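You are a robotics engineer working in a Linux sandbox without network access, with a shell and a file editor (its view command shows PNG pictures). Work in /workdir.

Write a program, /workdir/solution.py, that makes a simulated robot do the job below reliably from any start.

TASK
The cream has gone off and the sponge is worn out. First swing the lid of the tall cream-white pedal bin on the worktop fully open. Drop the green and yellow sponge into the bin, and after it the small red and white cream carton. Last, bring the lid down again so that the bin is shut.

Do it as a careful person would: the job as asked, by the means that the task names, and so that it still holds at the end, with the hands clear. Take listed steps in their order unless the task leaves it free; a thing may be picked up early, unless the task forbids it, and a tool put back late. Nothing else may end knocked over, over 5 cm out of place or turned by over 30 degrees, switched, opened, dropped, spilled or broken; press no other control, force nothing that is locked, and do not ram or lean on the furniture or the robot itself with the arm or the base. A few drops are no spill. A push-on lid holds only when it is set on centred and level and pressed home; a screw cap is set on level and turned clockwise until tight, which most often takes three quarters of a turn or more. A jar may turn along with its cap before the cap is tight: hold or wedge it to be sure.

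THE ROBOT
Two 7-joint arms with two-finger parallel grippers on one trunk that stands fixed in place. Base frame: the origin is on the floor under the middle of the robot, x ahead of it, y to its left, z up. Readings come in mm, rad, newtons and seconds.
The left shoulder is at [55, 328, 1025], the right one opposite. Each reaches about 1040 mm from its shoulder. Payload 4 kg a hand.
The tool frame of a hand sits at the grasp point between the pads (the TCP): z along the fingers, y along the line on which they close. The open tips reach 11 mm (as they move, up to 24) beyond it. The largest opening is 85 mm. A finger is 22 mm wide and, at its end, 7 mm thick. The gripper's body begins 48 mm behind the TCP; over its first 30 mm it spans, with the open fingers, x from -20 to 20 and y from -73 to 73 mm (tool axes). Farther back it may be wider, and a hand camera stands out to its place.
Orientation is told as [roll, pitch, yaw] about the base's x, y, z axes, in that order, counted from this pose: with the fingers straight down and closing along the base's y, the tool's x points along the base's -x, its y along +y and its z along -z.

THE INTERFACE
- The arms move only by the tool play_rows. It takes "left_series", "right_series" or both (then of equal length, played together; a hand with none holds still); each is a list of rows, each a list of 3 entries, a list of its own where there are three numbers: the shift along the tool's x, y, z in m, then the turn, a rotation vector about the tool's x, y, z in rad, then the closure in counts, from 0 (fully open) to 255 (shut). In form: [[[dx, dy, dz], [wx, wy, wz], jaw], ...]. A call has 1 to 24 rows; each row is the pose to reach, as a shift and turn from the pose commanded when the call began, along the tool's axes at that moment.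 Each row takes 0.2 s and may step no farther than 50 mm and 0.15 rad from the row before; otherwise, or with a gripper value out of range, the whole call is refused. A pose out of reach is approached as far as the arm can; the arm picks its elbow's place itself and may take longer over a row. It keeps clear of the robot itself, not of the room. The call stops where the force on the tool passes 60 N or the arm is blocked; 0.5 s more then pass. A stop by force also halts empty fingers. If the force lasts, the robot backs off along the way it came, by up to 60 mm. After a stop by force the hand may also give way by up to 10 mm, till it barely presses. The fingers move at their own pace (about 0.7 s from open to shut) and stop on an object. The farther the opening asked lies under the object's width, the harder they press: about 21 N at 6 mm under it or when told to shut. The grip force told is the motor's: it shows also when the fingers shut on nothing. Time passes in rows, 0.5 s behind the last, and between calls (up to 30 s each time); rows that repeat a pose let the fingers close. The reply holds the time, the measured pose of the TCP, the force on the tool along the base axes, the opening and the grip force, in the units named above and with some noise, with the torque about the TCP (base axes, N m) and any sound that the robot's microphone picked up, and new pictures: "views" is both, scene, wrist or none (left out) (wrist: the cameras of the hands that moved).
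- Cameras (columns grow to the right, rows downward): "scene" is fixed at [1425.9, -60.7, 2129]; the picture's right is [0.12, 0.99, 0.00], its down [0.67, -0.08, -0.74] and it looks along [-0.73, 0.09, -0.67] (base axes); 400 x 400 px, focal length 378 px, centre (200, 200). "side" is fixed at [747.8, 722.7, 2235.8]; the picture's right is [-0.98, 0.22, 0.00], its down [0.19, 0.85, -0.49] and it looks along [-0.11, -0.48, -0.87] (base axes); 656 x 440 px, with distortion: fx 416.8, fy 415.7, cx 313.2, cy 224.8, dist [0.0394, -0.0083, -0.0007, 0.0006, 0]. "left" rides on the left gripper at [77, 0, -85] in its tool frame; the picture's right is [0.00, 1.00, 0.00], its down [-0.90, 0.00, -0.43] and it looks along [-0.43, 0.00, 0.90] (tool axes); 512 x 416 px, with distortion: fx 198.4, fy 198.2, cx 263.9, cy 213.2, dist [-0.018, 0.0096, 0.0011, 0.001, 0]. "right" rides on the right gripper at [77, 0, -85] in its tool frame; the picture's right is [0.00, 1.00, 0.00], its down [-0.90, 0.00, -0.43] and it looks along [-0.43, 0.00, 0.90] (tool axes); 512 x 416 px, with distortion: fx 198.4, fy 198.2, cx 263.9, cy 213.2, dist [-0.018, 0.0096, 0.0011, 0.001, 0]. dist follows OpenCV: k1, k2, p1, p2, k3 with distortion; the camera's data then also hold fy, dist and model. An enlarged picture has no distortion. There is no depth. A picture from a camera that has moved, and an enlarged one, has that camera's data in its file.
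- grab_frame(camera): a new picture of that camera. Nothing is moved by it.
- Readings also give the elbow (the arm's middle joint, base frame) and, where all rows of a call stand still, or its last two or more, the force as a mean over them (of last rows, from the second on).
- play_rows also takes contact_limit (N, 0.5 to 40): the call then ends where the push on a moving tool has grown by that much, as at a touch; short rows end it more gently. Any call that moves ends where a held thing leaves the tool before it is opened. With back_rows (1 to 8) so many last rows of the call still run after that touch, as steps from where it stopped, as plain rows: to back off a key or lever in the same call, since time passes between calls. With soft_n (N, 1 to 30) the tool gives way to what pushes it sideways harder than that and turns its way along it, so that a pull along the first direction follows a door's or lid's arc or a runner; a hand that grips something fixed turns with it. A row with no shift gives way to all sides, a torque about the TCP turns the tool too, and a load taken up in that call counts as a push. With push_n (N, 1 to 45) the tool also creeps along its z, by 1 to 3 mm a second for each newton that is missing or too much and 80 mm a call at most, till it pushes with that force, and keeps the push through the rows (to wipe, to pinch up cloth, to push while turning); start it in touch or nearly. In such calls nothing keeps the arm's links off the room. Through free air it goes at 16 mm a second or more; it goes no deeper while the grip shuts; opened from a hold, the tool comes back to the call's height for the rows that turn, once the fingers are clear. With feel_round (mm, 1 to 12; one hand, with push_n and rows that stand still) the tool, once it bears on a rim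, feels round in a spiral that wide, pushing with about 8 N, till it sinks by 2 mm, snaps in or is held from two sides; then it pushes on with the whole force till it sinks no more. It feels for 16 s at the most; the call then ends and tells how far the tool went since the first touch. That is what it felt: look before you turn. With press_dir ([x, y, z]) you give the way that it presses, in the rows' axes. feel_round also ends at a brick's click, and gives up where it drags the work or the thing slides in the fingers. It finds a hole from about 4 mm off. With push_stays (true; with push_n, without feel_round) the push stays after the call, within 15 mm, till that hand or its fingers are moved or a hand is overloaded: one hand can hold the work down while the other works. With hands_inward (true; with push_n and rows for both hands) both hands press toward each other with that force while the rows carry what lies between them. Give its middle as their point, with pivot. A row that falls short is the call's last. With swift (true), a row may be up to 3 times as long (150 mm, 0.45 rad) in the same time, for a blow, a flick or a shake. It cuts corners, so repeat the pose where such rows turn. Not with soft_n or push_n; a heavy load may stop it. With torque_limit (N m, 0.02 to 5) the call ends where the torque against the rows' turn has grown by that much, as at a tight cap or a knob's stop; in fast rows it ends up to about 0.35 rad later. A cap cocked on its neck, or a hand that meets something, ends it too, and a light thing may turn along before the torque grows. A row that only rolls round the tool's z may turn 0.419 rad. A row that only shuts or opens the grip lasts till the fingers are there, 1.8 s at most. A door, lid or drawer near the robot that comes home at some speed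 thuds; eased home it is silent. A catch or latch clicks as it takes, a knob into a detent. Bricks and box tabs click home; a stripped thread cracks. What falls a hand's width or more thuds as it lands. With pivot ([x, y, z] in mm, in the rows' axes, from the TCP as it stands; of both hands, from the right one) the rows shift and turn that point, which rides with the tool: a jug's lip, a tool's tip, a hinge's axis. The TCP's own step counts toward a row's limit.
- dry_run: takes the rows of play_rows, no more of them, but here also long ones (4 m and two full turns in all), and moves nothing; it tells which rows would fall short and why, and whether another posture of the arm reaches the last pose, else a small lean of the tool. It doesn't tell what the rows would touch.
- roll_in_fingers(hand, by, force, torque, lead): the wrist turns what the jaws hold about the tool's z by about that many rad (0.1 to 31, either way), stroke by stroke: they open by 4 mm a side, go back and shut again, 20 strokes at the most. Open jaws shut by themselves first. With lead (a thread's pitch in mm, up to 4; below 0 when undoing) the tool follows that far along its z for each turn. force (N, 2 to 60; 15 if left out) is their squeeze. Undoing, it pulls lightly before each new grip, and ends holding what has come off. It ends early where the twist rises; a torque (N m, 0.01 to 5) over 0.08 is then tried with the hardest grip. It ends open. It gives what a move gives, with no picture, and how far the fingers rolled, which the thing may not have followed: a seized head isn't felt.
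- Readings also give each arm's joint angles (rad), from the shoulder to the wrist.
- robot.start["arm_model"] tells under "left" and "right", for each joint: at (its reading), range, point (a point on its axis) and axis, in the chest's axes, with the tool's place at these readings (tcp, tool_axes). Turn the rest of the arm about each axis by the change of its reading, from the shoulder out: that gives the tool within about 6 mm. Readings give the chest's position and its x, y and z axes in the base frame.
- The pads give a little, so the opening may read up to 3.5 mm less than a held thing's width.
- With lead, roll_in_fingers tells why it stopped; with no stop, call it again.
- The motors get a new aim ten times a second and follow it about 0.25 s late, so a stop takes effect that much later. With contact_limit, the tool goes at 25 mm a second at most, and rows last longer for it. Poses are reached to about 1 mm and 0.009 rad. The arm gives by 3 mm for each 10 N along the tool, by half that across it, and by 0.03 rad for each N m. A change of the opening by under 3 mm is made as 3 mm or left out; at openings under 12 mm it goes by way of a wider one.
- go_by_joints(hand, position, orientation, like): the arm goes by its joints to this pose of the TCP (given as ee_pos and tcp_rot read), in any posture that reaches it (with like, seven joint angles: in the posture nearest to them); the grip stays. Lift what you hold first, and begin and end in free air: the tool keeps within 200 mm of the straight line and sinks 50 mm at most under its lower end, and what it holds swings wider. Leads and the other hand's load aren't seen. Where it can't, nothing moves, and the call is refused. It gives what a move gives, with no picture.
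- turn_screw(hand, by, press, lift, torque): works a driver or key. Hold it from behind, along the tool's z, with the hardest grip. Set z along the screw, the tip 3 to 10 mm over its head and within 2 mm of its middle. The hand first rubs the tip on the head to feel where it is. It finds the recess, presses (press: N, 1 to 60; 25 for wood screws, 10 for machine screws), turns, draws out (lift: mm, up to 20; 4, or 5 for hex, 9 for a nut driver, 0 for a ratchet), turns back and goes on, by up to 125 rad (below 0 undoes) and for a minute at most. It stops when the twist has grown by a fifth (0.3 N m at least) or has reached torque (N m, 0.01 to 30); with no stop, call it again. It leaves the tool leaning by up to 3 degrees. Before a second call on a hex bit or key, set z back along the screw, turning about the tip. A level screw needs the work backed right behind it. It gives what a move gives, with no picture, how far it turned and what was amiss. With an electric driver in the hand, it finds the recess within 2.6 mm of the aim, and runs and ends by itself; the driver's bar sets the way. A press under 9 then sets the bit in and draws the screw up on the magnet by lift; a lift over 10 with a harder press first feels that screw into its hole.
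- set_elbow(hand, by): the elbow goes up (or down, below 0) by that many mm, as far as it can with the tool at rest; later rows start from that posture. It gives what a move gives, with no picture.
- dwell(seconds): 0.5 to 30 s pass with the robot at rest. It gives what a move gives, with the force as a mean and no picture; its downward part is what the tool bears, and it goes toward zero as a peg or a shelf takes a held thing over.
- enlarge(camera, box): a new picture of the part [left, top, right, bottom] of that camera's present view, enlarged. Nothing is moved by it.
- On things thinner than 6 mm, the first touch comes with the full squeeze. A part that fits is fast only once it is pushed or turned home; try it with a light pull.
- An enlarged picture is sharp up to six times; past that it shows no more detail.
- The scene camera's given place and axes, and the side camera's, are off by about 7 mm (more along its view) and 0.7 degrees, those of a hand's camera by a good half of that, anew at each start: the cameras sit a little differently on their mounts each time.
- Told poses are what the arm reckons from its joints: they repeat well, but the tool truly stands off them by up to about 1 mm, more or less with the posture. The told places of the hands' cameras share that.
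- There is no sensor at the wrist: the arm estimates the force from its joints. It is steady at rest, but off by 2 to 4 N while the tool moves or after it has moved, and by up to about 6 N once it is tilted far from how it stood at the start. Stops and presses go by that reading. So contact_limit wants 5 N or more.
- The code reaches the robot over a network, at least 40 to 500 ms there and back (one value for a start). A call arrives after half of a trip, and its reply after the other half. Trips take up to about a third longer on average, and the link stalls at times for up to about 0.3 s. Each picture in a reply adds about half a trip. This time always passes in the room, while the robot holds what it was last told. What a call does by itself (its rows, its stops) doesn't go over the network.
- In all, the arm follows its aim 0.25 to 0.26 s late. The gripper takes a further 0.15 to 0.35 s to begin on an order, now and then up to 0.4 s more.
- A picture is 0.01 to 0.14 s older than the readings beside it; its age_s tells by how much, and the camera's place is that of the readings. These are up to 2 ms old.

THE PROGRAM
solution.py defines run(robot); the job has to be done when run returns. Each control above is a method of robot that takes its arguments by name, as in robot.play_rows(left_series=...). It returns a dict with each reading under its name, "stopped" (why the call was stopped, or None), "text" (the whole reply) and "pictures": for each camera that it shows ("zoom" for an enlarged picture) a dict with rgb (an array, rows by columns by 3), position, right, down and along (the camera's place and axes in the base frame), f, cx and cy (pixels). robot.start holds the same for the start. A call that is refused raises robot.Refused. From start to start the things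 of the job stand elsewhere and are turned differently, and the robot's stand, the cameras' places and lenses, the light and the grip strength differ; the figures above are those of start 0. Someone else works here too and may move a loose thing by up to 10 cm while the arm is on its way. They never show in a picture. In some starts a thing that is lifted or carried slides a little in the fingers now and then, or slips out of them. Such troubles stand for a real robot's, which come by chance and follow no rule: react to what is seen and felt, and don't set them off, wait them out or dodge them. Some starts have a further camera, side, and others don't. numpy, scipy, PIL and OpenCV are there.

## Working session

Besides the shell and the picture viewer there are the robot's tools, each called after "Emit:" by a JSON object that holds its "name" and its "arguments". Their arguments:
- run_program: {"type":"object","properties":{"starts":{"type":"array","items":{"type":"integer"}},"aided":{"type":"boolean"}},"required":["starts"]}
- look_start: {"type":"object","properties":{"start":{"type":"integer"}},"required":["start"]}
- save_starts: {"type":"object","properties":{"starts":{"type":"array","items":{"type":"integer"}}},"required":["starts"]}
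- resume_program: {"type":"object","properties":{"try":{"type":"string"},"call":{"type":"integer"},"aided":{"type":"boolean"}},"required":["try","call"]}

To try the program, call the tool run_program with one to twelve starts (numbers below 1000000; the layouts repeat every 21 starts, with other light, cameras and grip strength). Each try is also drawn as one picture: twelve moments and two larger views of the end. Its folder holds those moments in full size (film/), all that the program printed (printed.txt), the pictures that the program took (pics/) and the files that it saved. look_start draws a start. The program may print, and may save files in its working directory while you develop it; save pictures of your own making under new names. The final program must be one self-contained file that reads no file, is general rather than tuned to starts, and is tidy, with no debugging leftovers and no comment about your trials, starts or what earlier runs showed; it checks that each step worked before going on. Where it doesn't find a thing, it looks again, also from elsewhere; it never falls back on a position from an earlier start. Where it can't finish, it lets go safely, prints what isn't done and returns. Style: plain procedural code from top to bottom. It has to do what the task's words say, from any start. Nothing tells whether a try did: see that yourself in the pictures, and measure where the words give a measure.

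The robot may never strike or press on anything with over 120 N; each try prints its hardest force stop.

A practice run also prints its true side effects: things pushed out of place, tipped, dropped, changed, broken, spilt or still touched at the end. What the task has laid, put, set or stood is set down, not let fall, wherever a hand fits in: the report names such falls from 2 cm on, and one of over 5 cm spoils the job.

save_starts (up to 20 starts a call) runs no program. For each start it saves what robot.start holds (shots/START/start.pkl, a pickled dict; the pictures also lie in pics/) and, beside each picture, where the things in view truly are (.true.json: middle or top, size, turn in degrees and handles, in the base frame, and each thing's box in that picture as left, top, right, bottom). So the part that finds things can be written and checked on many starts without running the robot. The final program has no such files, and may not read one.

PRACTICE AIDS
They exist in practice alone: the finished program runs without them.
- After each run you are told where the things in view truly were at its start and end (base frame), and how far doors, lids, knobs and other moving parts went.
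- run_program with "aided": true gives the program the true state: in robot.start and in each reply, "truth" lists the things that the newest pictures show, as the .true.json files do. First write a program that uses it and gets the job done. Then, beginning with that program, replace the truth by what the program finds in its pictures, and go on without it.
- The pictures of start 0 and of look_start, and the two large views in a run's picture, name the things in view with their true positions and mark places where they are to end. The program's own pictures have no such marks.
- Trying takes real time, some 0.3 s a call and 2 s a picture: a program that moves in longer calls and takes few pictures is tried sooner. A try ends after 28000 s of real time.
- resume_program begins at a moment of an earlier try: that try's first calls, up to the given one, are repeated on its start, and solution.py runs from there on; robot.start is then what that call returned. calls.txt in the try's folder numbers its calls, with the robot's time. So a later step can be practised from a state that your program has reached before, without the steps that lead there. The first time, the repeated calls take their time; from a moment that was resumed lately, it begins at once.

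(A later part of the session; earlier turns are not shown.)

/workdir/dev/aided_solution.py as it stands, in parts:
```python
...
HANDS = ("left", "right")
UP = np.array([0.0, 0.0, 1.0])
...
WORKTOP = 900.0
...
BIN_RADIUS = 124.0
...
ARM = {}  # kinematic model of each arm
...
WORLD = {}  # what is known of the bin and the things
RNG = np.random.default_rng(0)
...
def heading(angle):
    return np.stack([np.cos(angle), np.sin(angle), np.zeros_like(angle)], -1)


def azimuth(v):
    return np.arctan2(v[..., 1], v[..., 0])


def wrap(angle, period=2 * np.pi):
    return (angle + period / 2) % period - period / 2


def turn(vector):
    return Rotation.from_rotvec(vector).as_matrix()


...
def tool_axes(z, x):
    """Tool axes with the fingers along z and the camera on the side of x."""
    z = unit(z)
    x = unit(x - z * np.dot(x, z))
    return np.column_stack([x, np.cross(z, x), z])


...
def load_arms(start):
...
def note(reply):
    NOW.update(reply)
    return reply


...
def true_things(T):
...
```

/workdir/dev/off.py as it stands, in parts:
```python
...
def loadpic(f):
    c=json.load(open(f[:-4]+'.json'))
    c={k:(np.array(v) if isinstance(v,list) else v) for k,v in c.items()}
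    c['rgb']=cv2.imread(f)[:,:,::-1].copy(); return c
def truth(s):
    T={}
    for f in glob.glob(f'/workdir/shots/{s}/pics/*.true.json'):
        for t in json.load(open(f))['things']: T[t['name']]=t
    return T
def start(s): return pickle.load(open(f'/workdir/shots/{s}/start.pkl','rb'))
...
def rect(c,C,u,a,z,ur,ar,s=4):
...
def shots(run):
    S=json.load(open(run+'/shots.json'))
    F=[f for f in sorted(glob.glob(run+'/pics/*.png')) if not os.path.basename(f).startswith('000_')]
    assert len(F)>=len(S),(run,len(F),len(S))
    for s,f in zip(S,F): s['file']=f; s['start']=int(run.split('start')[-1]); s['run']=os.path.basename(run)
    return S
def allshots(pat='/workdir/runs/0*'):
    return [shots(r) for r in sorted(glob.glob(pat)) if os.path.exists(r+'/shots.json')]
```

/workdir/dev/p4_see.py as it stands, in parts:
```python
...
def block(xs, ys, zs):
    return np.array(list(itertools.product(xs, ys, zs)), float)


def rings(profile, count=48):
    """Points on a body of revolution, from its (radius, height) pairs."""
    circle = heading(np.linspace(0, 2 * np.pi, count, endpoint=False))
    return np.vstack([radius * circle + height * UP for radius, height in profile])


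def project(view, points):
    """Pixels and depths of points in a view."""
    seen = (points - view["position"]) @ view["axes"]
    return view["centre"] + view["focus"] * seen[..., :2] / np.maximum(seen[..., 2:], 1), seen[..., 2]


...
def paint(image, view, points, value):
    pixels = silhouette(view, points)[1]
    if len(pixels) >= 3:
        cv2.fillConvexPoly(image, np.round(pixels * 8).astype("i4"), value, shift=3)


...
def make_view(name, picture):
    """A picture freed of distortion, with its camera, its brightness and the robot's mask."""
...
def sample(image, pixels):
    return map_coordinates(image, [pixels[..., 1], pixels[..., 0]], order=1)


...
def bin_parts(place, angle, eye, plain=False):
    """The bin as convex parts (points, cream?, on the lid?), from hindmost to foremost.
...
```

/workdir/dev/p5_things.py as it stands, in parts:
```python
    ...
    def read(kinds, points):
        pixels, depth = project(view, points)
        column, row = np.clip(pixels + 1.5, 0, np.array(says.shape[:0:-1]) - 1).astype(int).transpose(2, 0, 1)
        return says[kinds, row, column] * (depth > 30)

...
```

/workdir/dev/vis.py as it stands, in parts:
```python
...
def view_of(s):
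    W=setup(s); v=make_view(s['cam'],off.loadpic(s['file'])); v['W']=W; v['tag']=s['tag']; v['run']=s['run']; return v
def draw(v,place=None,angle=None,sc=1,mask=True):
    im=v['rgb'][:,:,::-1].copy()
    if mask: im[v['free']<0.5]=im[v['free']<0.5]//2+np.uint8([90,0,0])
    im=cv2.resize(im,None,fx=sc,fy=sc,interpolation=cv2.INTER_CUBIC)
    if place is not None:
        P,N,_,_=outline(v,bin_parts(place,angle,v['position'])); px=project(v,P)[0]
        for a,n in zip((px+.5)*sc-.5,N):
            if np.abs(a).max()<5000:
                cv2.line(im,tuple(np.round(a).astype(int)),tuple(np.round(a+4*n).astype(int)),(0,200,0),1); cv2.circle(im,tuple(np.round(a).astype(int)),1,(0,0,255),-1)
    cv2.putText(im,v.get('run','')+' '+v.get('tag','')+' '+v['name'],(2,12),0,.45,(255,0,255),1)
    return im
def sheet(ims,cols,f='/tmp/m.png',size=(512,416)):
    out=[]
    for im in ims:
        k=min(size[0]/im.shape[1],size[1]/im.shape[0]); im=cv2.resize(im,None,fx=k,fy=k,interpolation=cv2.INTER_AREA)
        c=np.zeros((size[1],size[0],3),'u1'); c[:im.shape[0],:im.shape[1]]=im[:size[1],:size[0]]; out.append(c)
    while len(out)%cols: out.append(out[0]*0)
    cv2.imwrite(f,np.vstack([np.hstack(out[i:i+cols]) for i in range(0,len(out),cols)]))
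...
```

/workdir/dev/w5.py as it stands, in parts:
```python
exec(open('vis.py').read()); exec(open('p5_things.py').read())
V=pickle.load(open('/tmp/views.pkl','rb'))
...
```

Emit:
{"name": "run_program", "arguments": {"starts": [0,2,4,12], "aided": true}}

```text
start 0: the program ran to its end; ended at 85 s after 47 calls; force stops 0; side effects: none; picture: runs/010_start0/film.png
truly, at the start (base frame, mm): pedal bin lid middle [777.0, 37.0, 1263.0], turned to -0.0 degrees (shut 0.0, open 94.0); sponge middle [663.0, 557.0, 916.0]; pedal bin middle [777.0, 38.0, 1072.0], turned 6.0 degrees; single cream carton middle [682.0, -447.0, 966.0], turned 4.0 degrees; lid middle [682.0, -447.0, 1031.0], turned 4.0 degrees
truly, at the end (base frame, mm): pedal bin lid middle [777.0, 37.0, 1263.0], turned to -0.0 degrees (shut 0.0, open 94.0); sponge middle [683.0, 554.0, 916.0]; pedal bin middle [777.0, 38.0, 1072.0], turned 6.0 degrees; single cream carton middle [697.0, -445.0, 966.0], turned 4.0 degrees
truly, parts that move: pedal bin lid turns from 0 (shut) to 94 (open) degrees: -0 at the start, -0 to -0 on the way, -0 at the end; top left drawer unit drawer slides from 0 (shut) to 475 (open) mm: 0 at the start, 0 to 0 on the way, 0 at the end; hob power key slides from 0 (shut) to 2 (open) mm: -0 at the start, -0 to -0 on the way, -0 at the end; second left drawer unit drawer slides from 0 (shut) to 475 (open) mm: 0 at the start, 0 to 0 on the way, 0 at the end; back left ring key slides from 0 (shut) to 2 (open) mm: -0 at the start, -0 to -0 on the way, -0 at the end; front left ring key slides from 0 (shut) to 2 (open) mm: -0 at the start, -0 to -0 on the way, -0 at the end; middle ring key slides from 0 (shut) to 2 (open) mm: -0 at the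 start, -0 to -0 on the way, -0 at the end; right ring key slides from 0 (shut) to 2 (open) mm: -0 at the start, -0 to -0 on the way, -0 at the end
{'name': 'sponge', 'centre': [683.0, 554.0, 916.0], 'corners': [[735.0, 565.0, 903.0], [653.0, 599.0, 917.0], [630.0, 544.0, 903.0], [712.0, 509.0, 903.0]], 'top_z': 932.0}
{'name': 'single cream carton', 'centre': [697.0, -445.0, 966.0], 'size': [57.0, 57.0, 133.0], 'yaw': 4.0, 'tilt': 0, 'foot_top_z': [900.0, 1033.0]}

start 2: the program ran to its end; ended at 86 s after 47 calls; force stops 0; side effects: none; picture: runs/010_start2/film.png
truly, at the start (base frame, mm): pedal bin lid middle [602.0, -27.0, 1263.0], turned to -0.0 degrees (shut 0.0, open 94.0); sponge middle [576.0, 290.0, 916.0]; pedal bin middle [602.0, -28.0, 1072.0], turned -179.0 degrees; single cream carton middle [547.0, -307.0, 966.0], turned 153.0 degrees; lid middle [547.0, -307.0, 1031.0], turned 153.0 degrees; pedal middle [600.0, 122.0, 939.0], turned to -0.0 degrees (shut 0.0, open 6.0)
truly, at the end (base frame, mm): pedal bin lid middle [602.0, -27.0, 1263.0], turned to -0.0 degrees (shut 0.0, open 94.0); sponge middle [599.0, 283.0, 947.0]; pedal bin middle [602.0, -28.0, 1072.0], turned -179.0 degrees; single cream carton middle [549.0, -333.0, 928.0], turned 153.0 degrees; lid middle [520.0, -390.0, 927.0], turned 153.0 degrees
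truly, parts that move: pedal bin lid turns from 0 (shut) to 94 (open) degrees: -0 at the start, -0 to -0 on the way, -0 at the end; pedal turns from 0 (shut) to 6 (open) degrees: -0 at the start, -0 to -0 on the way, -0 at the end; top left drawer unit drawer slides from 0 (shut) to 475 (open) mm: 0 at the start, 0 to 0 on the way, 0 at the end; back left ring key slides from 0 (shut) to 2 (open) mm: -0 at the start, -0 to -0 on the way, -0 at the end; hob power key slides from 0 (shut) to 2 (open) mm: -0 at the start, -0 to -0 on the way, -0 at the end; front left ring key slides from 0 (shut) to 2 (open) mm: -0 at the start, -0 to -0 on the way, -0 at the end; middle ring key slides from 0 (shut) to 2 (open) mm: -0 at the start, -0 to -0 on the way, -0 at the end; second left drawer unit drawer slides from 0 (shut) to 475 (open) mm: 0 at the start, 0 to 0 on the way, 0 at the end
{'name': 'sponge', 'centre': [599.0, 283.0, 947.0], 'corners': [[630.0, 300.0, 913.0], [604.0, 318.0, 981.0], [568.0, 266.0, 980.0], [595.0, 248.0, 915.0]], 'top_z': 995.0}
{'name': 'single cream carton', 'centre': [549.0, -333.0, 928.0], 'size': [57.0, 57.0, 133.0], 'yaw': 153.0, 'tilt': 91, 'foot_top_z': [899.0, 957.0]}

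start 4: the program ran to its end; ended at 74 s after 45 calls; force stops 0; side effects: none; picture: runs/010_start4/film.png
truly, at the start (base frame, mm): pedal bin lid middle [688.0, 24.0, 1263.0], turned to -0.0 degrees (shut 0.0, open 94.0); sponge middle [593.0, 315.0, 916.0]; pedal bin middle [688.0, 25.0, 1072.0], turned -2.0 degrees; single cream carton middle [502.0, -435.0, 966.0], turned 22.0 degrees; lid middle [502.0, -435.0, 1031.0], turned 21.0 degrees; pedal middle [683.0, -125.0, 939.0], turned to -0.0 degrees (shut 0.0, open 6.0); teaspoon middle [725.0, 270.0, 907.0], turned -96.0 degrees
truly, at the end (base frame, mm): pedal bin lid middle [688.0, 24.0, 1263.0], turned to -0.0 degrees (shut 0.0, open 94.0); sponge middle [619.0, 325.0, 916.0]; pedal bin middle [688.0, 25.0, 1072.0], turned -2.0 degrees; single cream carton middle [535.0, -516.0, 928.0], turned -40.0 degrees; lid middle [493.0, -566.0, 927.0], turned -40.0 degrees
truly, parts that move: pedal bin lid turns from 0 (shut) to 94 (open) degrees: -0 at the start, -0 to -0 on the way, -0 at the end; pedal turns from 0 (shut) to 6 (open) degrees: -0 at the start, -0 to -0 on the way, -0 at the end; top left drawer unit drawer slides from 0 (shut) to 475 (open) mm: 0 at the start, 0 to 0 on the way, 0 at the end; middle ring key slides from 0 (shut) to 2 (open) mm: -0 at the start, -0 to -0 on the way, -0 at the end; right ring key slides from 0 (shut) to 2 (open) mm: -0 at the start, -0 to -0 on the way, -0 at the end; front left ring key slides from 0 (shut) to 2 (open) mm: -0 at the start, -0 to -0 on the way, -0 at the end; hob minus key slides from 0 (shut) to 2 (open) mm: -0 at the start, -0 to -0 on the way, -0 at the end; back left ring key slides from 0 (shut) to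 2 (open) mm: -0 at the start, -0 to -0 on the way, -0 at the end
{'name': 'sponge', 'centre': [619.0, 325.0, 916.0], 'corners': [[664.0, 354.0, 903.0], [609.0, 378.0, 903.0], [574.0, 295.0, 917.0], [629.0, 272.0, 903.0]], 'top_z': 932.0}
{'name': 'single cream carton', 'centre': [535.0, -516.0, 928.0], 'size': [57.0, 57.0, 133.0], 'yaw': -40.0, 'tilt': 91, 'foot_top_z': [899.0, 957.0]}

start 12: the program ran to its end; ended at 84 s after 47 calls; force stops 0; side effects: none; picture: runs/010_start12/film.png
truly, at the start (base frame, mm): pedal bin lid middle [666.0, 126.0, 1263.0], turned to -0.0 degrees (shut 0.0, open 94.0); sponge middle [647.0, 629.0, 916.0]; pedal bin middle [667.0, 126.0, 1072.0], turned -104.0 degrees; single cream carton middle [753.0, -395.0, 966.0], turned -174.0 degrees; pedal middle [522.0, 163.0, 939.0], turned to -0.0 degrees (shut 0.0, open 6.0); lid middle [753.0, -395.0, 1031.0], turned -174.0 degrees
truly, at the end (base frame, mm): pedal bin lid middle [666.0, 126.0, 1263.0], turned to -0.0 degrees (shut 0.0, open 94.0); sponge middle [683.0, 633.0, 916.0]; pedal bin middle [667.0, 126.0, 1072.0], turned -104.0 degrees; single cream carton middle [734.0, -393.0, 928.0], turned 0.0 degrees
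truly, parts that move: pedal bin lid turns from 0 (shut) to 94 (open) degrees: -0 at the start, -0 to -0 on the way, -0 at the end; pedal turns from 0 (shut) to 6 (open) degrees: -0 at the start, -0 to -0 on the way, -0 at the end; top left drawer unit drawer slides from 0 (shut) to 475 (open) mm: 0 at the start, 0 to 0 on the way, 0 at the end; second left drawer unit drawer slides from 0 (shut) to 475 (open) mm: 0 at the start, 0 to 0 on the way, 0 at the end; hob power key slides from 0 (shut) to 2 (open) mm: -0 at the start, -0 to -0 on the way, -0 at the end; back left ring key slides from 0 (shut) to 2 (open) mm: -0 at the start, -0 to -0 on the way, -0 at the end; front left ring key slides from 0 (shut) to 2 (open) mm: -0 at the start, -0 to -0 on the way, -0 at the end; middle ring key slides from 0 (shut) to 2 (open) mm: -0 at the start, -0 to -0 on the way, -0 at the end
{'name': 'sponge', 'centre': [683.0, 633.0, 916.0], 'corners': [[736.0, 622.0, 917.0], [713.0, 677.0, 903.0], [630.0, 643.0, 903.0], [653.0, 588.0, 903.0]], 'top_z': 932.0}
{'name': 'single cream carton', 'centre': [734.0, -393.0, 928.0], 'size': [57.0, 57.0, 133.0], 'yaw': 0.0, 'tilt': 91, 'foot_top_z': [899.0, 957.0]}
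```

```bash
cd /workdir/dev && export OMP_NUM_THREADS=1 OPENBLAS_NUM_THREADS=1 && cat > w7.py <<'EOF'
exec(open('vis.py').read()); exec(open('p5_things.py').read())
A=off.allshots('/workdir/runs/010*')
ims=[]
for name,key in (('sponge','sponge'),('carton','single cream carton')):
  for S in A:
    for s in S:
        if s['tag'] in (name+'_fallen',name+'_fallen_close_zoom',name+'_held'):
            if s['tag']==name+'_fallen' and s['cam']==('right' if name=='sponge' else 'left'): continue
            v=view_of(s); c=np.array(s['T'][key]['centre'])
            px,d=project(v,c); k=110*v['focus'][0]/d
            M=np.array([[200/(2*k),0,-(px[0]-k)*200/(2*k)],[0,200/(2*k),-(px[1]-k)*200/(2*k)]])
            im=cv2.warpAffine(v['rgb'][:,:,::-1].copy(),M,(200,200),flags=cv2.INTER_CUBIC)
            cv2.putText(im,s['run'][-7:]+' '+s['cam'],(2,10),0,.35,(255,0,255),1)
            ims.append(im)
print(len(ims))
sheet(ims,6,size=(200,200))
EOF
python3 w7.py; grep -h "^grip\|^lift\|^tilted" ../runs/010*/log.txt | cut -c1-12,70-
```

```text
48
grip left 3307  0.68] F [-1.6, -0.6, 2.4] w 39.5 6.8 None []
lift left 3521  0.69] F [0.1, -0.4, 0.8] w 40.8 6.8 None []
tilted left 2  1.97  0.74] F [0.4, -0.1, -1.9] w 40.8 7.5 None ['left hand out of reach, approached as far as the arm can: row 6 (row 6: joint 4 at its end (1 is at the shoulder); short by 8.0 mm and 0.0 rad)']
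grip right 6  1.11  0.34] F [-1.8, -1.2, 0.7] w 55.1 20.4 None []
lift right 6  1.27  0.34] F [-1.8, -0.7, -4.3] w 55.1 20.6 None []
tilted right15  1.99  0.25] F [-1.1, -2.0, -1.9] w 55.1 20.3 None ['right hand out of reach, approached as far as the arm can: row 5 (row 5: joint 4 at its end (1 is at the shoulder); short by 7.0 mm and 0.0 rad)']
grip left 2995  0.05] F [-1.3, -0.1, 3.1] w 37.2 9.8 None []
lift left 3109  0.05] F [-2.6, 0.2, -0.9] w 36.8 8.2 None []
tilted left 2  1.93  0.06] F [-0.1, 1.0, 0.0] w 36.8 8.4 None ['left hand out of reach, approached as far as the arm can: row 6 (row 6: joint 4 at its end (1 is at the shoulder); short by 12.0 mm and 0.0 rad)']
grip right 6  0.76  0.37] F [1.1, 0.0, 0.9] w 55.2 36.6 None []
lift right 6  0.89  0.33] F [0.6, -0.1, -3.5] w 55.2 36.2 None []
tilted right72  0.1   1.  ] F [0.1, 1.5, -3.2] w 55.2 36.7 None []
grip left 2912  0.64] F [-0.6, 1.4, 3.7] w 40.3 8.9 None []
lift left 3125  0.65] F [-0.5, -0.8, 0.0] w 46.8 5.3 None []
tilted left 5  1.07  2.16] F [2.3, -3.6, 0.9] w 40.0 8.0 None []
grip right 6  1.25  1.59] F [-0.5, -1.1, 1.1] w 55.1 34.6 None []
lift right 6  1.37  1.52] F [0.4, -1.8, -3.8] w 55.1 34.6 None []
tilted right14  1.55  1.98] F [1.2, -3.9, -2.5] w 55.1 34.6 None []
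grip left 3316  2.24] F [1.5, -0.3, 5.5] w 40.5 8.9 None []
lift left 343   2.22] F [1.4, 0.0, -0.7] w 39.2 7.8 None []
tilted left 3  1.96  2.15] F [0.2, 0.1, 0.7] w 39.2 7.4 None []
grip right 5  0.95  0.85] F [-0.1, -1.3, 0.2] w 55.2 37.7 None []
lift right 5  1.11  0.82] F [0.0, 0.1, -4.7] w 55.2 37.2 None []
tilted right92  1.18  1.33] F [1.4, -1.2, -3.7] w 55.2 37.6 None []
```

View /tmp/m.png

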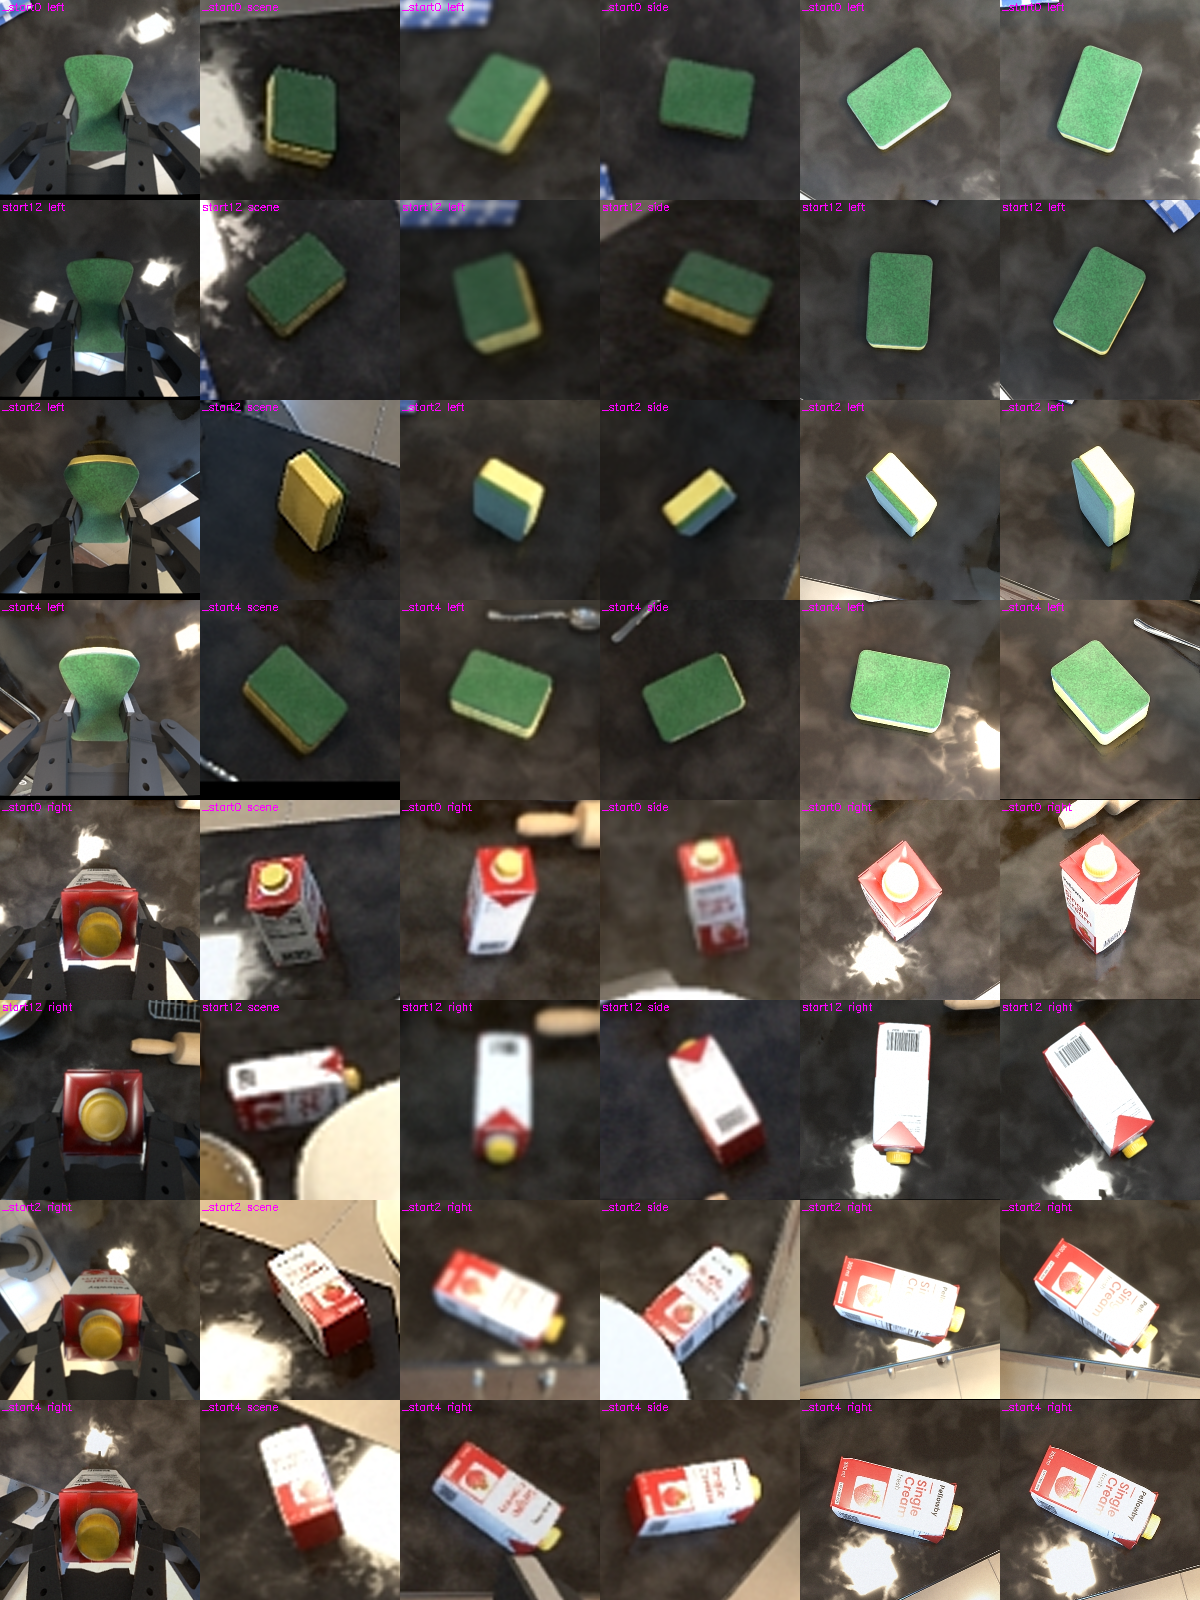

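```bash
cd /workdir/dev && export OMP_NUM_THREADS=1 OPENBLAS_NUM_THREADS=1 && cat > w8.py <<'EOF'
exec(open('vis.py').read())
ims=[]
for r in ('010_start12','010_start4','010_start2'):
    for s in off.shots('/workdir/runs/'+r):
        if s['tag']=='carton_fallen_close_zoom':
            t=s['T']['single cream carton']; c=off.loadpic(s['file'])
            u=heading(np.radians(t['yaw']+(0 if r=='010_start12' else -90)*1.0)); C=np.array(t['centre'])*[1,1,0]
            ims.append(off.rect(c,C,u,np.cross(u,UP),957,(-80,80),(-40,40),4)); break
cv2.imwrite('/tmp/m.png',np.hstack(ims))
EOF
python3 w8.py
```

```text
(no output)
```

View /tmp/m.png

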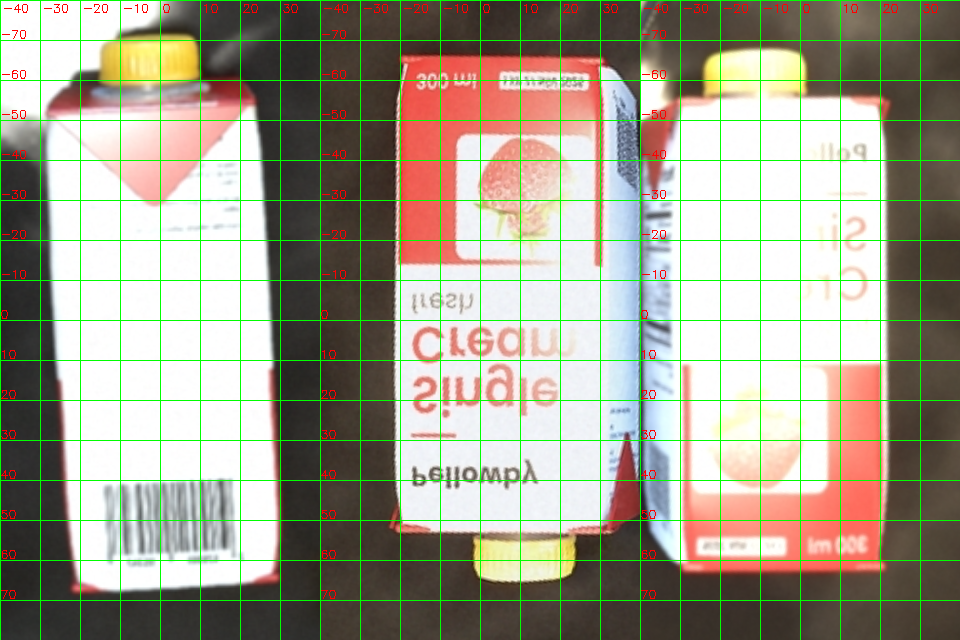

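```bash
cd /workdir && grep -A8 "^hover right" runs/008_start32/log.txt | cut -c1-220; cat runs/008_start32/calls.txt | sed -n 1,200p | cut -c1-200 | grep -n -i -B3 -A6 "left the" | head -40; python3 - <<'EOF'
import sys; sys.path.insert(0,'/workdir/dev')
import off,cv2,numpy as np
ims=[]
for S in off.allshots('/workdir/runs/008*'):
    for s in S:
        if s['tag'] in('carton_over','sponge_dropped','carton_dropped'):
            im=cv2.imread(s['file']); cv2.putText(im,s['run']+s['tag'],(2,12),0,.5,(255,0,255)); ims.append(cv2.resize(im,(320,260)))
print(len(ims))
while len(ims)%6: ims.append(ims[0]*0)
cv2.imwrite('/tmp/m.png',np.vstack([np.hstack(ims[i:i+6]) for i in range(0,len(ims),6)]))
EOF
```

```text
hover right 120.8 [ 571.9 -384.6 1112.9] [ 0.07  0.38  0.49  1.24 -0.42  1.45  1.14] F [-0.3, 0.5, 1.3] w 85.2 0.0 None []
down True right 126.0 [ 592.3 -366.4 1001.4] [ 0.09  0.47  0.43  1.45 -0.45  1.16  1.19] F [0.0, 0.5, 1.7] w 85.2 0.0 None []
grip right 128.1 [ 592.2 -367.  1001.5] [ 0.09  0.47  0.43  1.45 -0.45  1.16  1.19] F [0.0, 0.5, 1.8] w 55.2 42.3 None []
lift False right 129.7 [ 593.2 -365.3 1052.6] [ 0.1   0.43  0.47  1.35 -0.44  1.28  1.15] F [1.9, -0.7, 1.3] w 44.7 0.2 stopped in row 4 (right hand): the held thing left the tool; the commanded pose is now the measured 
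carried True right 135.5 [ 607.7   45.3 1365.6] [ 0.6   0.22  0.    1.07  0.01  0.8  -0.01] F [-0.3, -0.7, 2.3] w 0.0 34.7 None ['heard: thud']
drop right 138.1 [ 606.9   46.  1366.9] [ 0.61  0.22  0.    1.07  0.01  0.8  -0.01] F [0.3, -0.8, 1.3] w 85.2 0.1 None []
left {'side': 1, 'swing': array([0.  , 0.35]), 'tilt': np.float64(0.0)} [ 0.68 -0.05  0.04  0.91  0.65  1.22 -0.58]
pre left 149.6 [ 525.5  204.4 1545.5] [ 0.46 -0.04 -0.15  0.9   0.62  1.21 -0.57] F [-1.4, -1.3, 0.7] w 25.5 0.1 None []
in True left 153.5 [ 591.8  206.4 1521.1] [ 0.41  0.04 -0.09  0.91  0.56  1.08 -0.55] F [-2.0, -0.4, 1.8] w 25.5 0.0 None []
18
```

View /tmp/m.png

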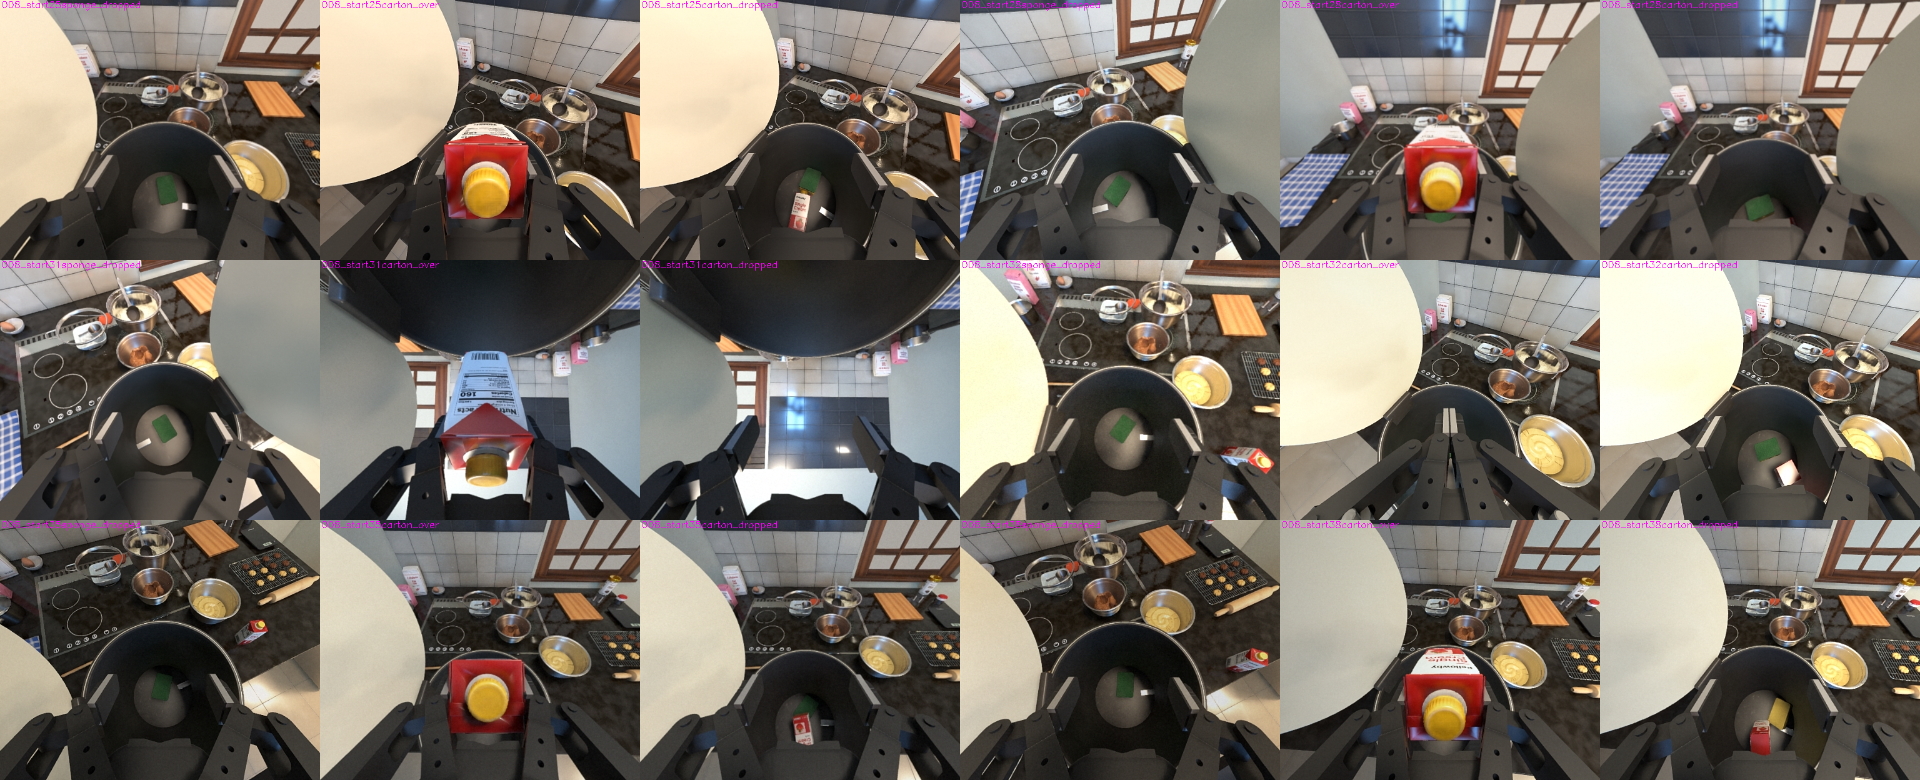

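```bash
cd /workdir/dev && export OMP_NUM_THREADS=1 OPENBLAS_NUM_THREADS=1 && cat > p5_things.py <<'EOF'
# ---------------------------------------------------------------- finding the sponge and the carton

GREEN, YELLOW, RED, LABEL = range(4)  # kinds of surface
TRUST = np.array([1, 0.8, 1.5, 0.3])  # how telling each kind is


def ramp(value, low, high):
    return np.clip((value - low) / (high - low), 0, 1)


def colours(view):
    """For each kind of surface, how well each pixel fits it, from 0 to 1."""
    smooth = cv2.GaussianBlur(view["rgb"].astype("f4") / 255, (0, 0), 0.6)
    hue, rich, bright = cv2.split(cv2.cvtColor(smooth, cv2.COLOR_RGB2HSV))

    def near(middle, spread):
        return ramp(np.abs(wrap(hue - middle, 360)), spread + 5, spread - 5)

    green = near(130, 42) * ramp(rich, 0.12, 0.24) * ramp(bright, 0.06, 0.14)
    yellow = near(55, 20) * ramp(rich, 0.2, 0.36) * ramp(bright, 0.2, 0.35)
    red = near(0, 20) * ramp(rich + 0.2 * bright, 0.4, 0.55) * ramp(bright, 0.16, 0.3)
    pale = ramp(rich, 0.45, 0.25) * ramp(bright, 0.3, 0.55)
    glare = 0.5 * pale * ramp(bright, 0.85, 0.95)  # may hide yellow or red
    return np.array([green, np.maximum(yellow, glare), np.maximum(red, 0.6 * glare),
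                     np.maximum(red, pale)])


def box_skin(size):
    """Points spread over a box's faces, and their normals scaled by the area they stand for."""
    counts = np.round(size / 7).astype(int)
    lines = [(np.arange(n) + 0.5 - n / 2) * length / n for n, length in zip(counts, size)]
    points, normals = [], []
    for k, sign in itertools.product(range(3), (1, -1)):
        face = block(*lines[:k], [sign * size[k] / 2], *lines[k + 1:])
        points.append(face)
        normals.append(np.tile(sign * np.eye(3)[k] / size[k] / len(face), (len(face), 1)))
    return np.vstack(points), np.vstack(normals) * size.prod()


def sponge_model():
    """Yellow foam under a green scourer. It rests flat, flipped, on an edge or on an end."""
    size = np.array([90.0, 60.0, 32.0])
    points, normals = box_skin(size)
    return {"size": size, "points": points, "normals": normals, "keys": [GREEN, YELLOW],
            "kinds": np.where(points[:, 2] > 8, GREEN, YELLOW), "squeeze": 0.63,
            "rests": turn(np.pi / 2 * np.array([[0, 0, 0], [2, 0, 0], [1, 0, 0], [0, 1, 0]]))}


def carton_model():
    """White with red ends, ears and foot bands, and a yellow cap. It stands or lies."""
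    size = np.array([55.0, 55.0, 119.0])
    points, normals = box_skin(size)
    cap, cap_normals = box_skin(np.array([24.0, 24.0, 14.0]))
    x, y, z = np.abs(points[:, 0]), np.abs(points[:, 1]), points[:, 2]
    red = (np.abs(z) > 59) | ((x > 27) & (z - y > 33)) | ((y > 27) & (z < -43))
    bare = (z < 59) | (np.hypot(x, y) > 18)
    return {"size": size, "points": np.vstack([points[bare], cap + 66.5 * UP]),
            "normals": np.vstack([normals[bare], cap_normals]), "keys": [RED],
            "kinds": np.append(np.where(red, RED, LABEL)[bare], [YELLOW] * len(cap)),
            "squeeze": 0.8, "rests": turn(np.pi / 2 * np.array([[0, 0, 0], [1, 0, 0], [0, 1, 0]]))}


def evidence(view):
    """What each pixel says for or against each kind of surface. The bin and arms hide things."""
    says = TRUST[:, None, None] * (2 * colours(view) - 1) * view["free"]
    hidden = np.zeros(view["free"].shape, "u1")
    for points, _, _ in bin_parts(WORLD["bin"], WORLD["lid"], view["position"]):
        paint(hidden, view, points, 1)
    says[:, hidden > 0] = np.maximum(says[:, hidden > 0], 0) * [[1], [0], [1], [0]]
    return np.pad(says, ((0, 0), (1, 1), (1, 1)))


def likeness(view, says, model, centres, axes, every=1):
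    """How much speaks for a thing at each of many poses, and how much could at best."""
    def read(kinds, points):
        pixels, depth = project(view, points)
        pixels = np.clip(pixels + 1.5, 0, np.array(says.shape[:0:-1]) - 1).astype(int)
        return says[kinds, pixels[..., 1], pixels[..., 0]] * (depth > 30)

    points, normals, kinds = (model[key][::every] for key in ("points", "normals", "kinds"))
    eye = (view["position"] - centres)[:, None] @ axes
    area = np.maximum(eye[:, 0] @ normals.T - (points * normals).sum(1), 0)
    best = area @ TRUST[kinds]
    score = (area * read(kinds, centres[:, None] + points @ axes.swapaxes(1, 2))).sum(1)
    around = rings([(1, 0)], 24) @ tool_axes(centres[0] - view["position"], view["axes"][:, 0]).T
    halo = centres[:, None] + around * (np.abs(around @ axes) @ model["size"] / 2 + 15)[..., None]
    spill = np.max([read(key, halo) for key in model["keys"]], axis=0).clip(0).mean(1)
    far = np.linalg.norm(eye[:, 0], axis=1)
    return (score - spill * best) / far, best / far


def fit_thing(view, says, model, rest, seed):
    """The thing, resting on a given face near a seed point, as it best explains a view."""
    height = WORKTOP + np.abs(rest[2]) @ model["size"] / 2
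    guess = np.append(seed[:2], 0)
    rounds = [(1500, 5, 65, np.pi), (300, 3, 18, 0.9), (100, 1, 8, 0.3)]
    for count, every, shift, spin in rounds + [(50, 1, k, k / 25) for k in (5, 3, 2, 1)]:
        tries = np.vstack([guess, guess + RNG.uniform(-1, 1, (count, 3)) * [shift, shift, spin]])
        centres = np.column_stack([tries[:, :2], np.full(len(tries), height)])
        axes = turn(tries[:, 2:] * UP) @ rest
        score, best = likeness(view, says, model, centres, axes, every)
        k = score.argmax()
        guess = tries[k]
    return {"centre": centres[k], "axes": axes[k], "size": model["size"],
            "score": score[k], "share": score[k] / best[k]}


def in_reach(point):
    """Whether a point is outside the bin, in front of the robot and within an arm's length."""
    spans = [np.linalg.norm((point - ARM[hand]["shoulder"])[:2]) for hand in HANDS]
    outside = np.linalg.norm(point[:2] - WORLD["bin"][:2]) > BIN_RADIUS
    return outside and point[0] > -50 and 200 < min(spans) < 900


def sightings(view, model, fallen):
    """What looks like the thing in a view. Unless it may have fallen, only right side up."""
    says, found = evidence(view), []
    for key in model["keys"] if fallen else model["keys"][:1]:
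        patches = cv2.morphologyEx((says[key, 1:-1, 1:-1] > 0.1).astype("u1"), cv2.MORPH_CLOSE, None)
        _, _, stats, middles = cv2.connectedComponentsWithStats(patches)
        for area, middle in zip(stats[1:, 4], middles[1:]):
            ray = view["axes"] @ np.append((middle - view["centre"]) / view["focus"], 1)
            for rest in model["rests"] if fallen else model["rests"][:1]:
                level = WORKTOP + 0.85 * np.abs(rest[2]) @ model["size"]
                depth = (level - view["position"][2]) / min(ray[2], -1e-3)
                seed = view["position"] + depth * ray
                if in_reach(seed) and 250 < area * (depth / view["focus"][0]) ** 2 < 12000:
                    found.append(fit_thing(view, says, model, rest, seed))
    found.sort(key=lambda fit: -fit["score"])
    return [fit for k, fit in enumerate(found) if in_reach(fit["centre"]) and all(
        np.linalg.norm(fit["centre"] - other["centre"]) > 90 for other in found[:k])]
EOF
cat > w9.py <<'EOF'
exec(open('vis.py').read()); exec(open('p5_things.py').read())
A=off.allshots('/workdir/runs/00[678]*')
V=[]
for S in A:
    for s in S:
        if s['tag'] in('raised','opened','sponge_hover','carton_hover','sponge_near','carton_near','sponge_at','carton_at'): V.append(view_of(s))
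for n in range(40):
    st=off.start(n); load_arms(st); note(st); WORLD.update(bin=None,lid=0.)
    W=true_things(off.truth(n%21))
    for k,p in st['pictures'].items():
        if k in HANDS: continue
        v=make_view(k,p); v.update(W=W,tag='start',run=str(n)); V.append(v)
pickle.dump(V,open('/tmp/views.pkl','wb'))
V=[]
for S in off.allshots('/workdir/runs/010*'):
    for s in S:
        if s['tag'].endswith(('_fallen','_close')):
            v=view_of(s); v['T']=s['T']; V.append(v)
pickle.dump(V,open('/tmp/views_f.pkl','wb'))
EOF
python3 w9.py
cat > w5.py <<'EOF'
exec(open('vis.py').read()); exec(open('p5_things.py').read())
V=pickle.load(open('/tmp/views.pkl','rb')); load_arms(off.start(0))
MODELS={'sponge':sponge_model(),'carton':carton_model()}
k0,kn,fallen=map(int,sys.argv[1:4])
out=[]
for i,v in enumerate(V):
    if i%kn!=k0: continue
    WORLD.update(bin=v['W']['bin'],lid=v['W']['lid'])
    for name in MODELS:
        if name not in v['W'] or ('_' in v['tag'] and name not in v['tag']): continue
        th=v['W'][name]; t=time.time(); F=sightings(v,MODELS[name],fallen); t=time.time()-t
        px,d=project(v,th['centre']+[0,0,th['size'][2]/2]); vis=float(sample(v['free'],px[None])[0])*(d>0)
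        out.append(dict(i=i,name=name,tag=v['tag'],cam=v['name'],run=v['run'],vis=vis,t=t,F=[(f['share'],np.linalg.norm((f['centre']-th['centre'])[:2]),np.degrees(wrap(azimuth(f['axes'][:,0])-azimuth(th['axes'][:,0]),np.pi/(1+(name=='carton')))),f['axes'][2,2],f['centre'],abs((f['centre']-th['centre'])@v['axes'][:,0])) for f in F]))
pickle.dump(out,open(f'/tmp/w5_{k0}.pkl','wb'))
EOF
cat > w6.py <<'EOF'
import pickle,numpy as np,collections
np.set_printoptions(precision=2,suppress=True,linewidth=200)
O=sum([pickle.load(open(f'/tmp/w5_{k}.pkl','rb')) for k in (0,1)],[])
print('time',np.percentile([o['t'] for o in O],[50,90,100]))
G=collections.defaultdict(list); bad=[]; miss=[]
for o in O:
    key=(o['name'],o['tag'] if o['cam'] in('left','right') else o['cam'])
    good=[f for f in o['F'] if f[1]<55]
    if good:
        f=max(good,key=lambda f:f[0]); G[key].append((f[0],f[1],abs(f[2]),f[3]>.9,f[5]))
        if f[0]<.3 and o['vis']>.5: miss.append((o['i'],o['name']))
    elif o['vis']>.5: G[key].append((0,np.nan,np.nan,0,np.nan)); miss.append((o['i'],o['name']))
    bad+=[(f[0],o['name'],o['i'],o['tag'],o['cam'],f[3].round(1),f[4].round()) for f in o['F'] if f[1]>=55]
for k in sorted(G):
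    a=np.array(G[k]); ok=a[:,0]>.2
    if ok.any(): print(k,len(a),'ok',ok.sum(),'up',int(a[ok,3].sum()),'share',np.percentile(a[:,0],[0,10,50]),'err',np.percentile(a[ok,1],[50,100]).round(),'lat',np.percentile(a[ok,4],[50,100]).round(),'yaw',np.percentile(a[ok,2],[50,90,100]).round())
for b in sorted(bad,key=lambda b:-b[0])[:8]: print('%.2f'%b[0],*b[1:])
pickle.dump(miss,open('/tmp/miss.pkl','wb')); print(len(miss))
EOF
time (python3 w5.py 0 2 0 & python3 w5.py 1 2 0; wait); python3 w6.py
```

```text
time [0.08 0.15 0.53]
('carton', 'carton_at') 15 ok 13 up 13 share [0.   0.2  0.49] err [ 6. 19.] lat [2. 7.] yaw [ 5. 22. 36.]
('carton', 'carton_hover') 15 ok 15 up 15 share [0.52 0.82 0.87] err [ 4. 11.] lat [3. 8.] yaw [1. 3. 7.]
('carton', 'carton_near') 15 ok 15 up 15 share [0.73 0.82 0.92] err [ 5. 10.] lat [2. 7.] yaw [1. 6. 7.]
('carton', 'opened') 9 ok 7 up 7 share [0.08 0.18 0.71] err [ 9. 11.] lat [3. 9.] yaw [5. 8. 9.]
('carton', 'raised') 9 ok 9 up 9 share [0.41 0.44 0.77] err [ 9. 31.] lat [ 3. 28.] yaw [ 4.  8. 15.]
('carton', 'scene') 62 ok 57 up 57 share [0.   0.22 0.52] err [18. 38.] lat [11. 33.] yaw [ 3. 16. 41.]
('carton', 'side') 40 ok 40 up 40 share [0.31 0.45 0.72] err [ 9. 22.] lat [ 5. 14.] yaw [ 2.  7. 12.]
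('sponge', 'opened') 10 ok 9 up 9 share [0.   0.67 0.86] err [ 9. 26.] lat [ 2. 25.] yaw [2. 3. 3.]
('sponge', 'raised') 9 ok 8 up 8 share [0.11 0.19 0.82] err [ 7. 27.] lat [ 2. 12.] yaw [ 3. 39. 89.]
('sponge', 'scene') 62 ok 62 up 62 share [0.41 0.72 0.87] err [14. 42.] lat [ 7. 35.] yaw [ 1.  3. 12.]
('sponge', 'side') 40 ok 40 up 40 share [0.41 0.78 0.92] err [ 7. 28.] lat [ 5. 23.] yaw [ 1.  8. 87.]
('sponge', 'sponge_at') 16 ok 16 up 16 share [0.88 0.93 0.99] err [ 4. 10.] lat [1. 6.] yaw [1. 1. 2.]
('sponge', 'sponge_hover') 15 ok 15 up 15 share [0.96 0.96 0.98] err [ 4. 10.] lat [2. 9.] yaw [0. 3. 4.]
('sponge', 'sponge_near') 16 ok 16 up 16 share [0.95 1.   1.  ] err [ 5. 11.] lat [1. 7.] yaw [0. 2. 3.]
0.31 carton 27 carton_at left 1.0 [805. 341. 960.]
0.18 carton 83 opened left 1.0 [ 430. -231.  960.]
0.12 carton 183 start scene 1.0 [ 356. -382.  960.]
0.10 carton 142 start side 1.0 [ 508. -376.  960.]
0.08 carton 175 start scene 1.0 [ 634. -181.  960.]
0.07 carton 80 raised left 1.0 [ 410. -173.  960.]
0.06 carton 92 raised left 1.0 [ 768. -575.  960.]
0.04 carton 198 start side 1.0 [669. 690. 960.]
13
real	0m19.660s
user	0m31.603s
sys	0m4.987s
```

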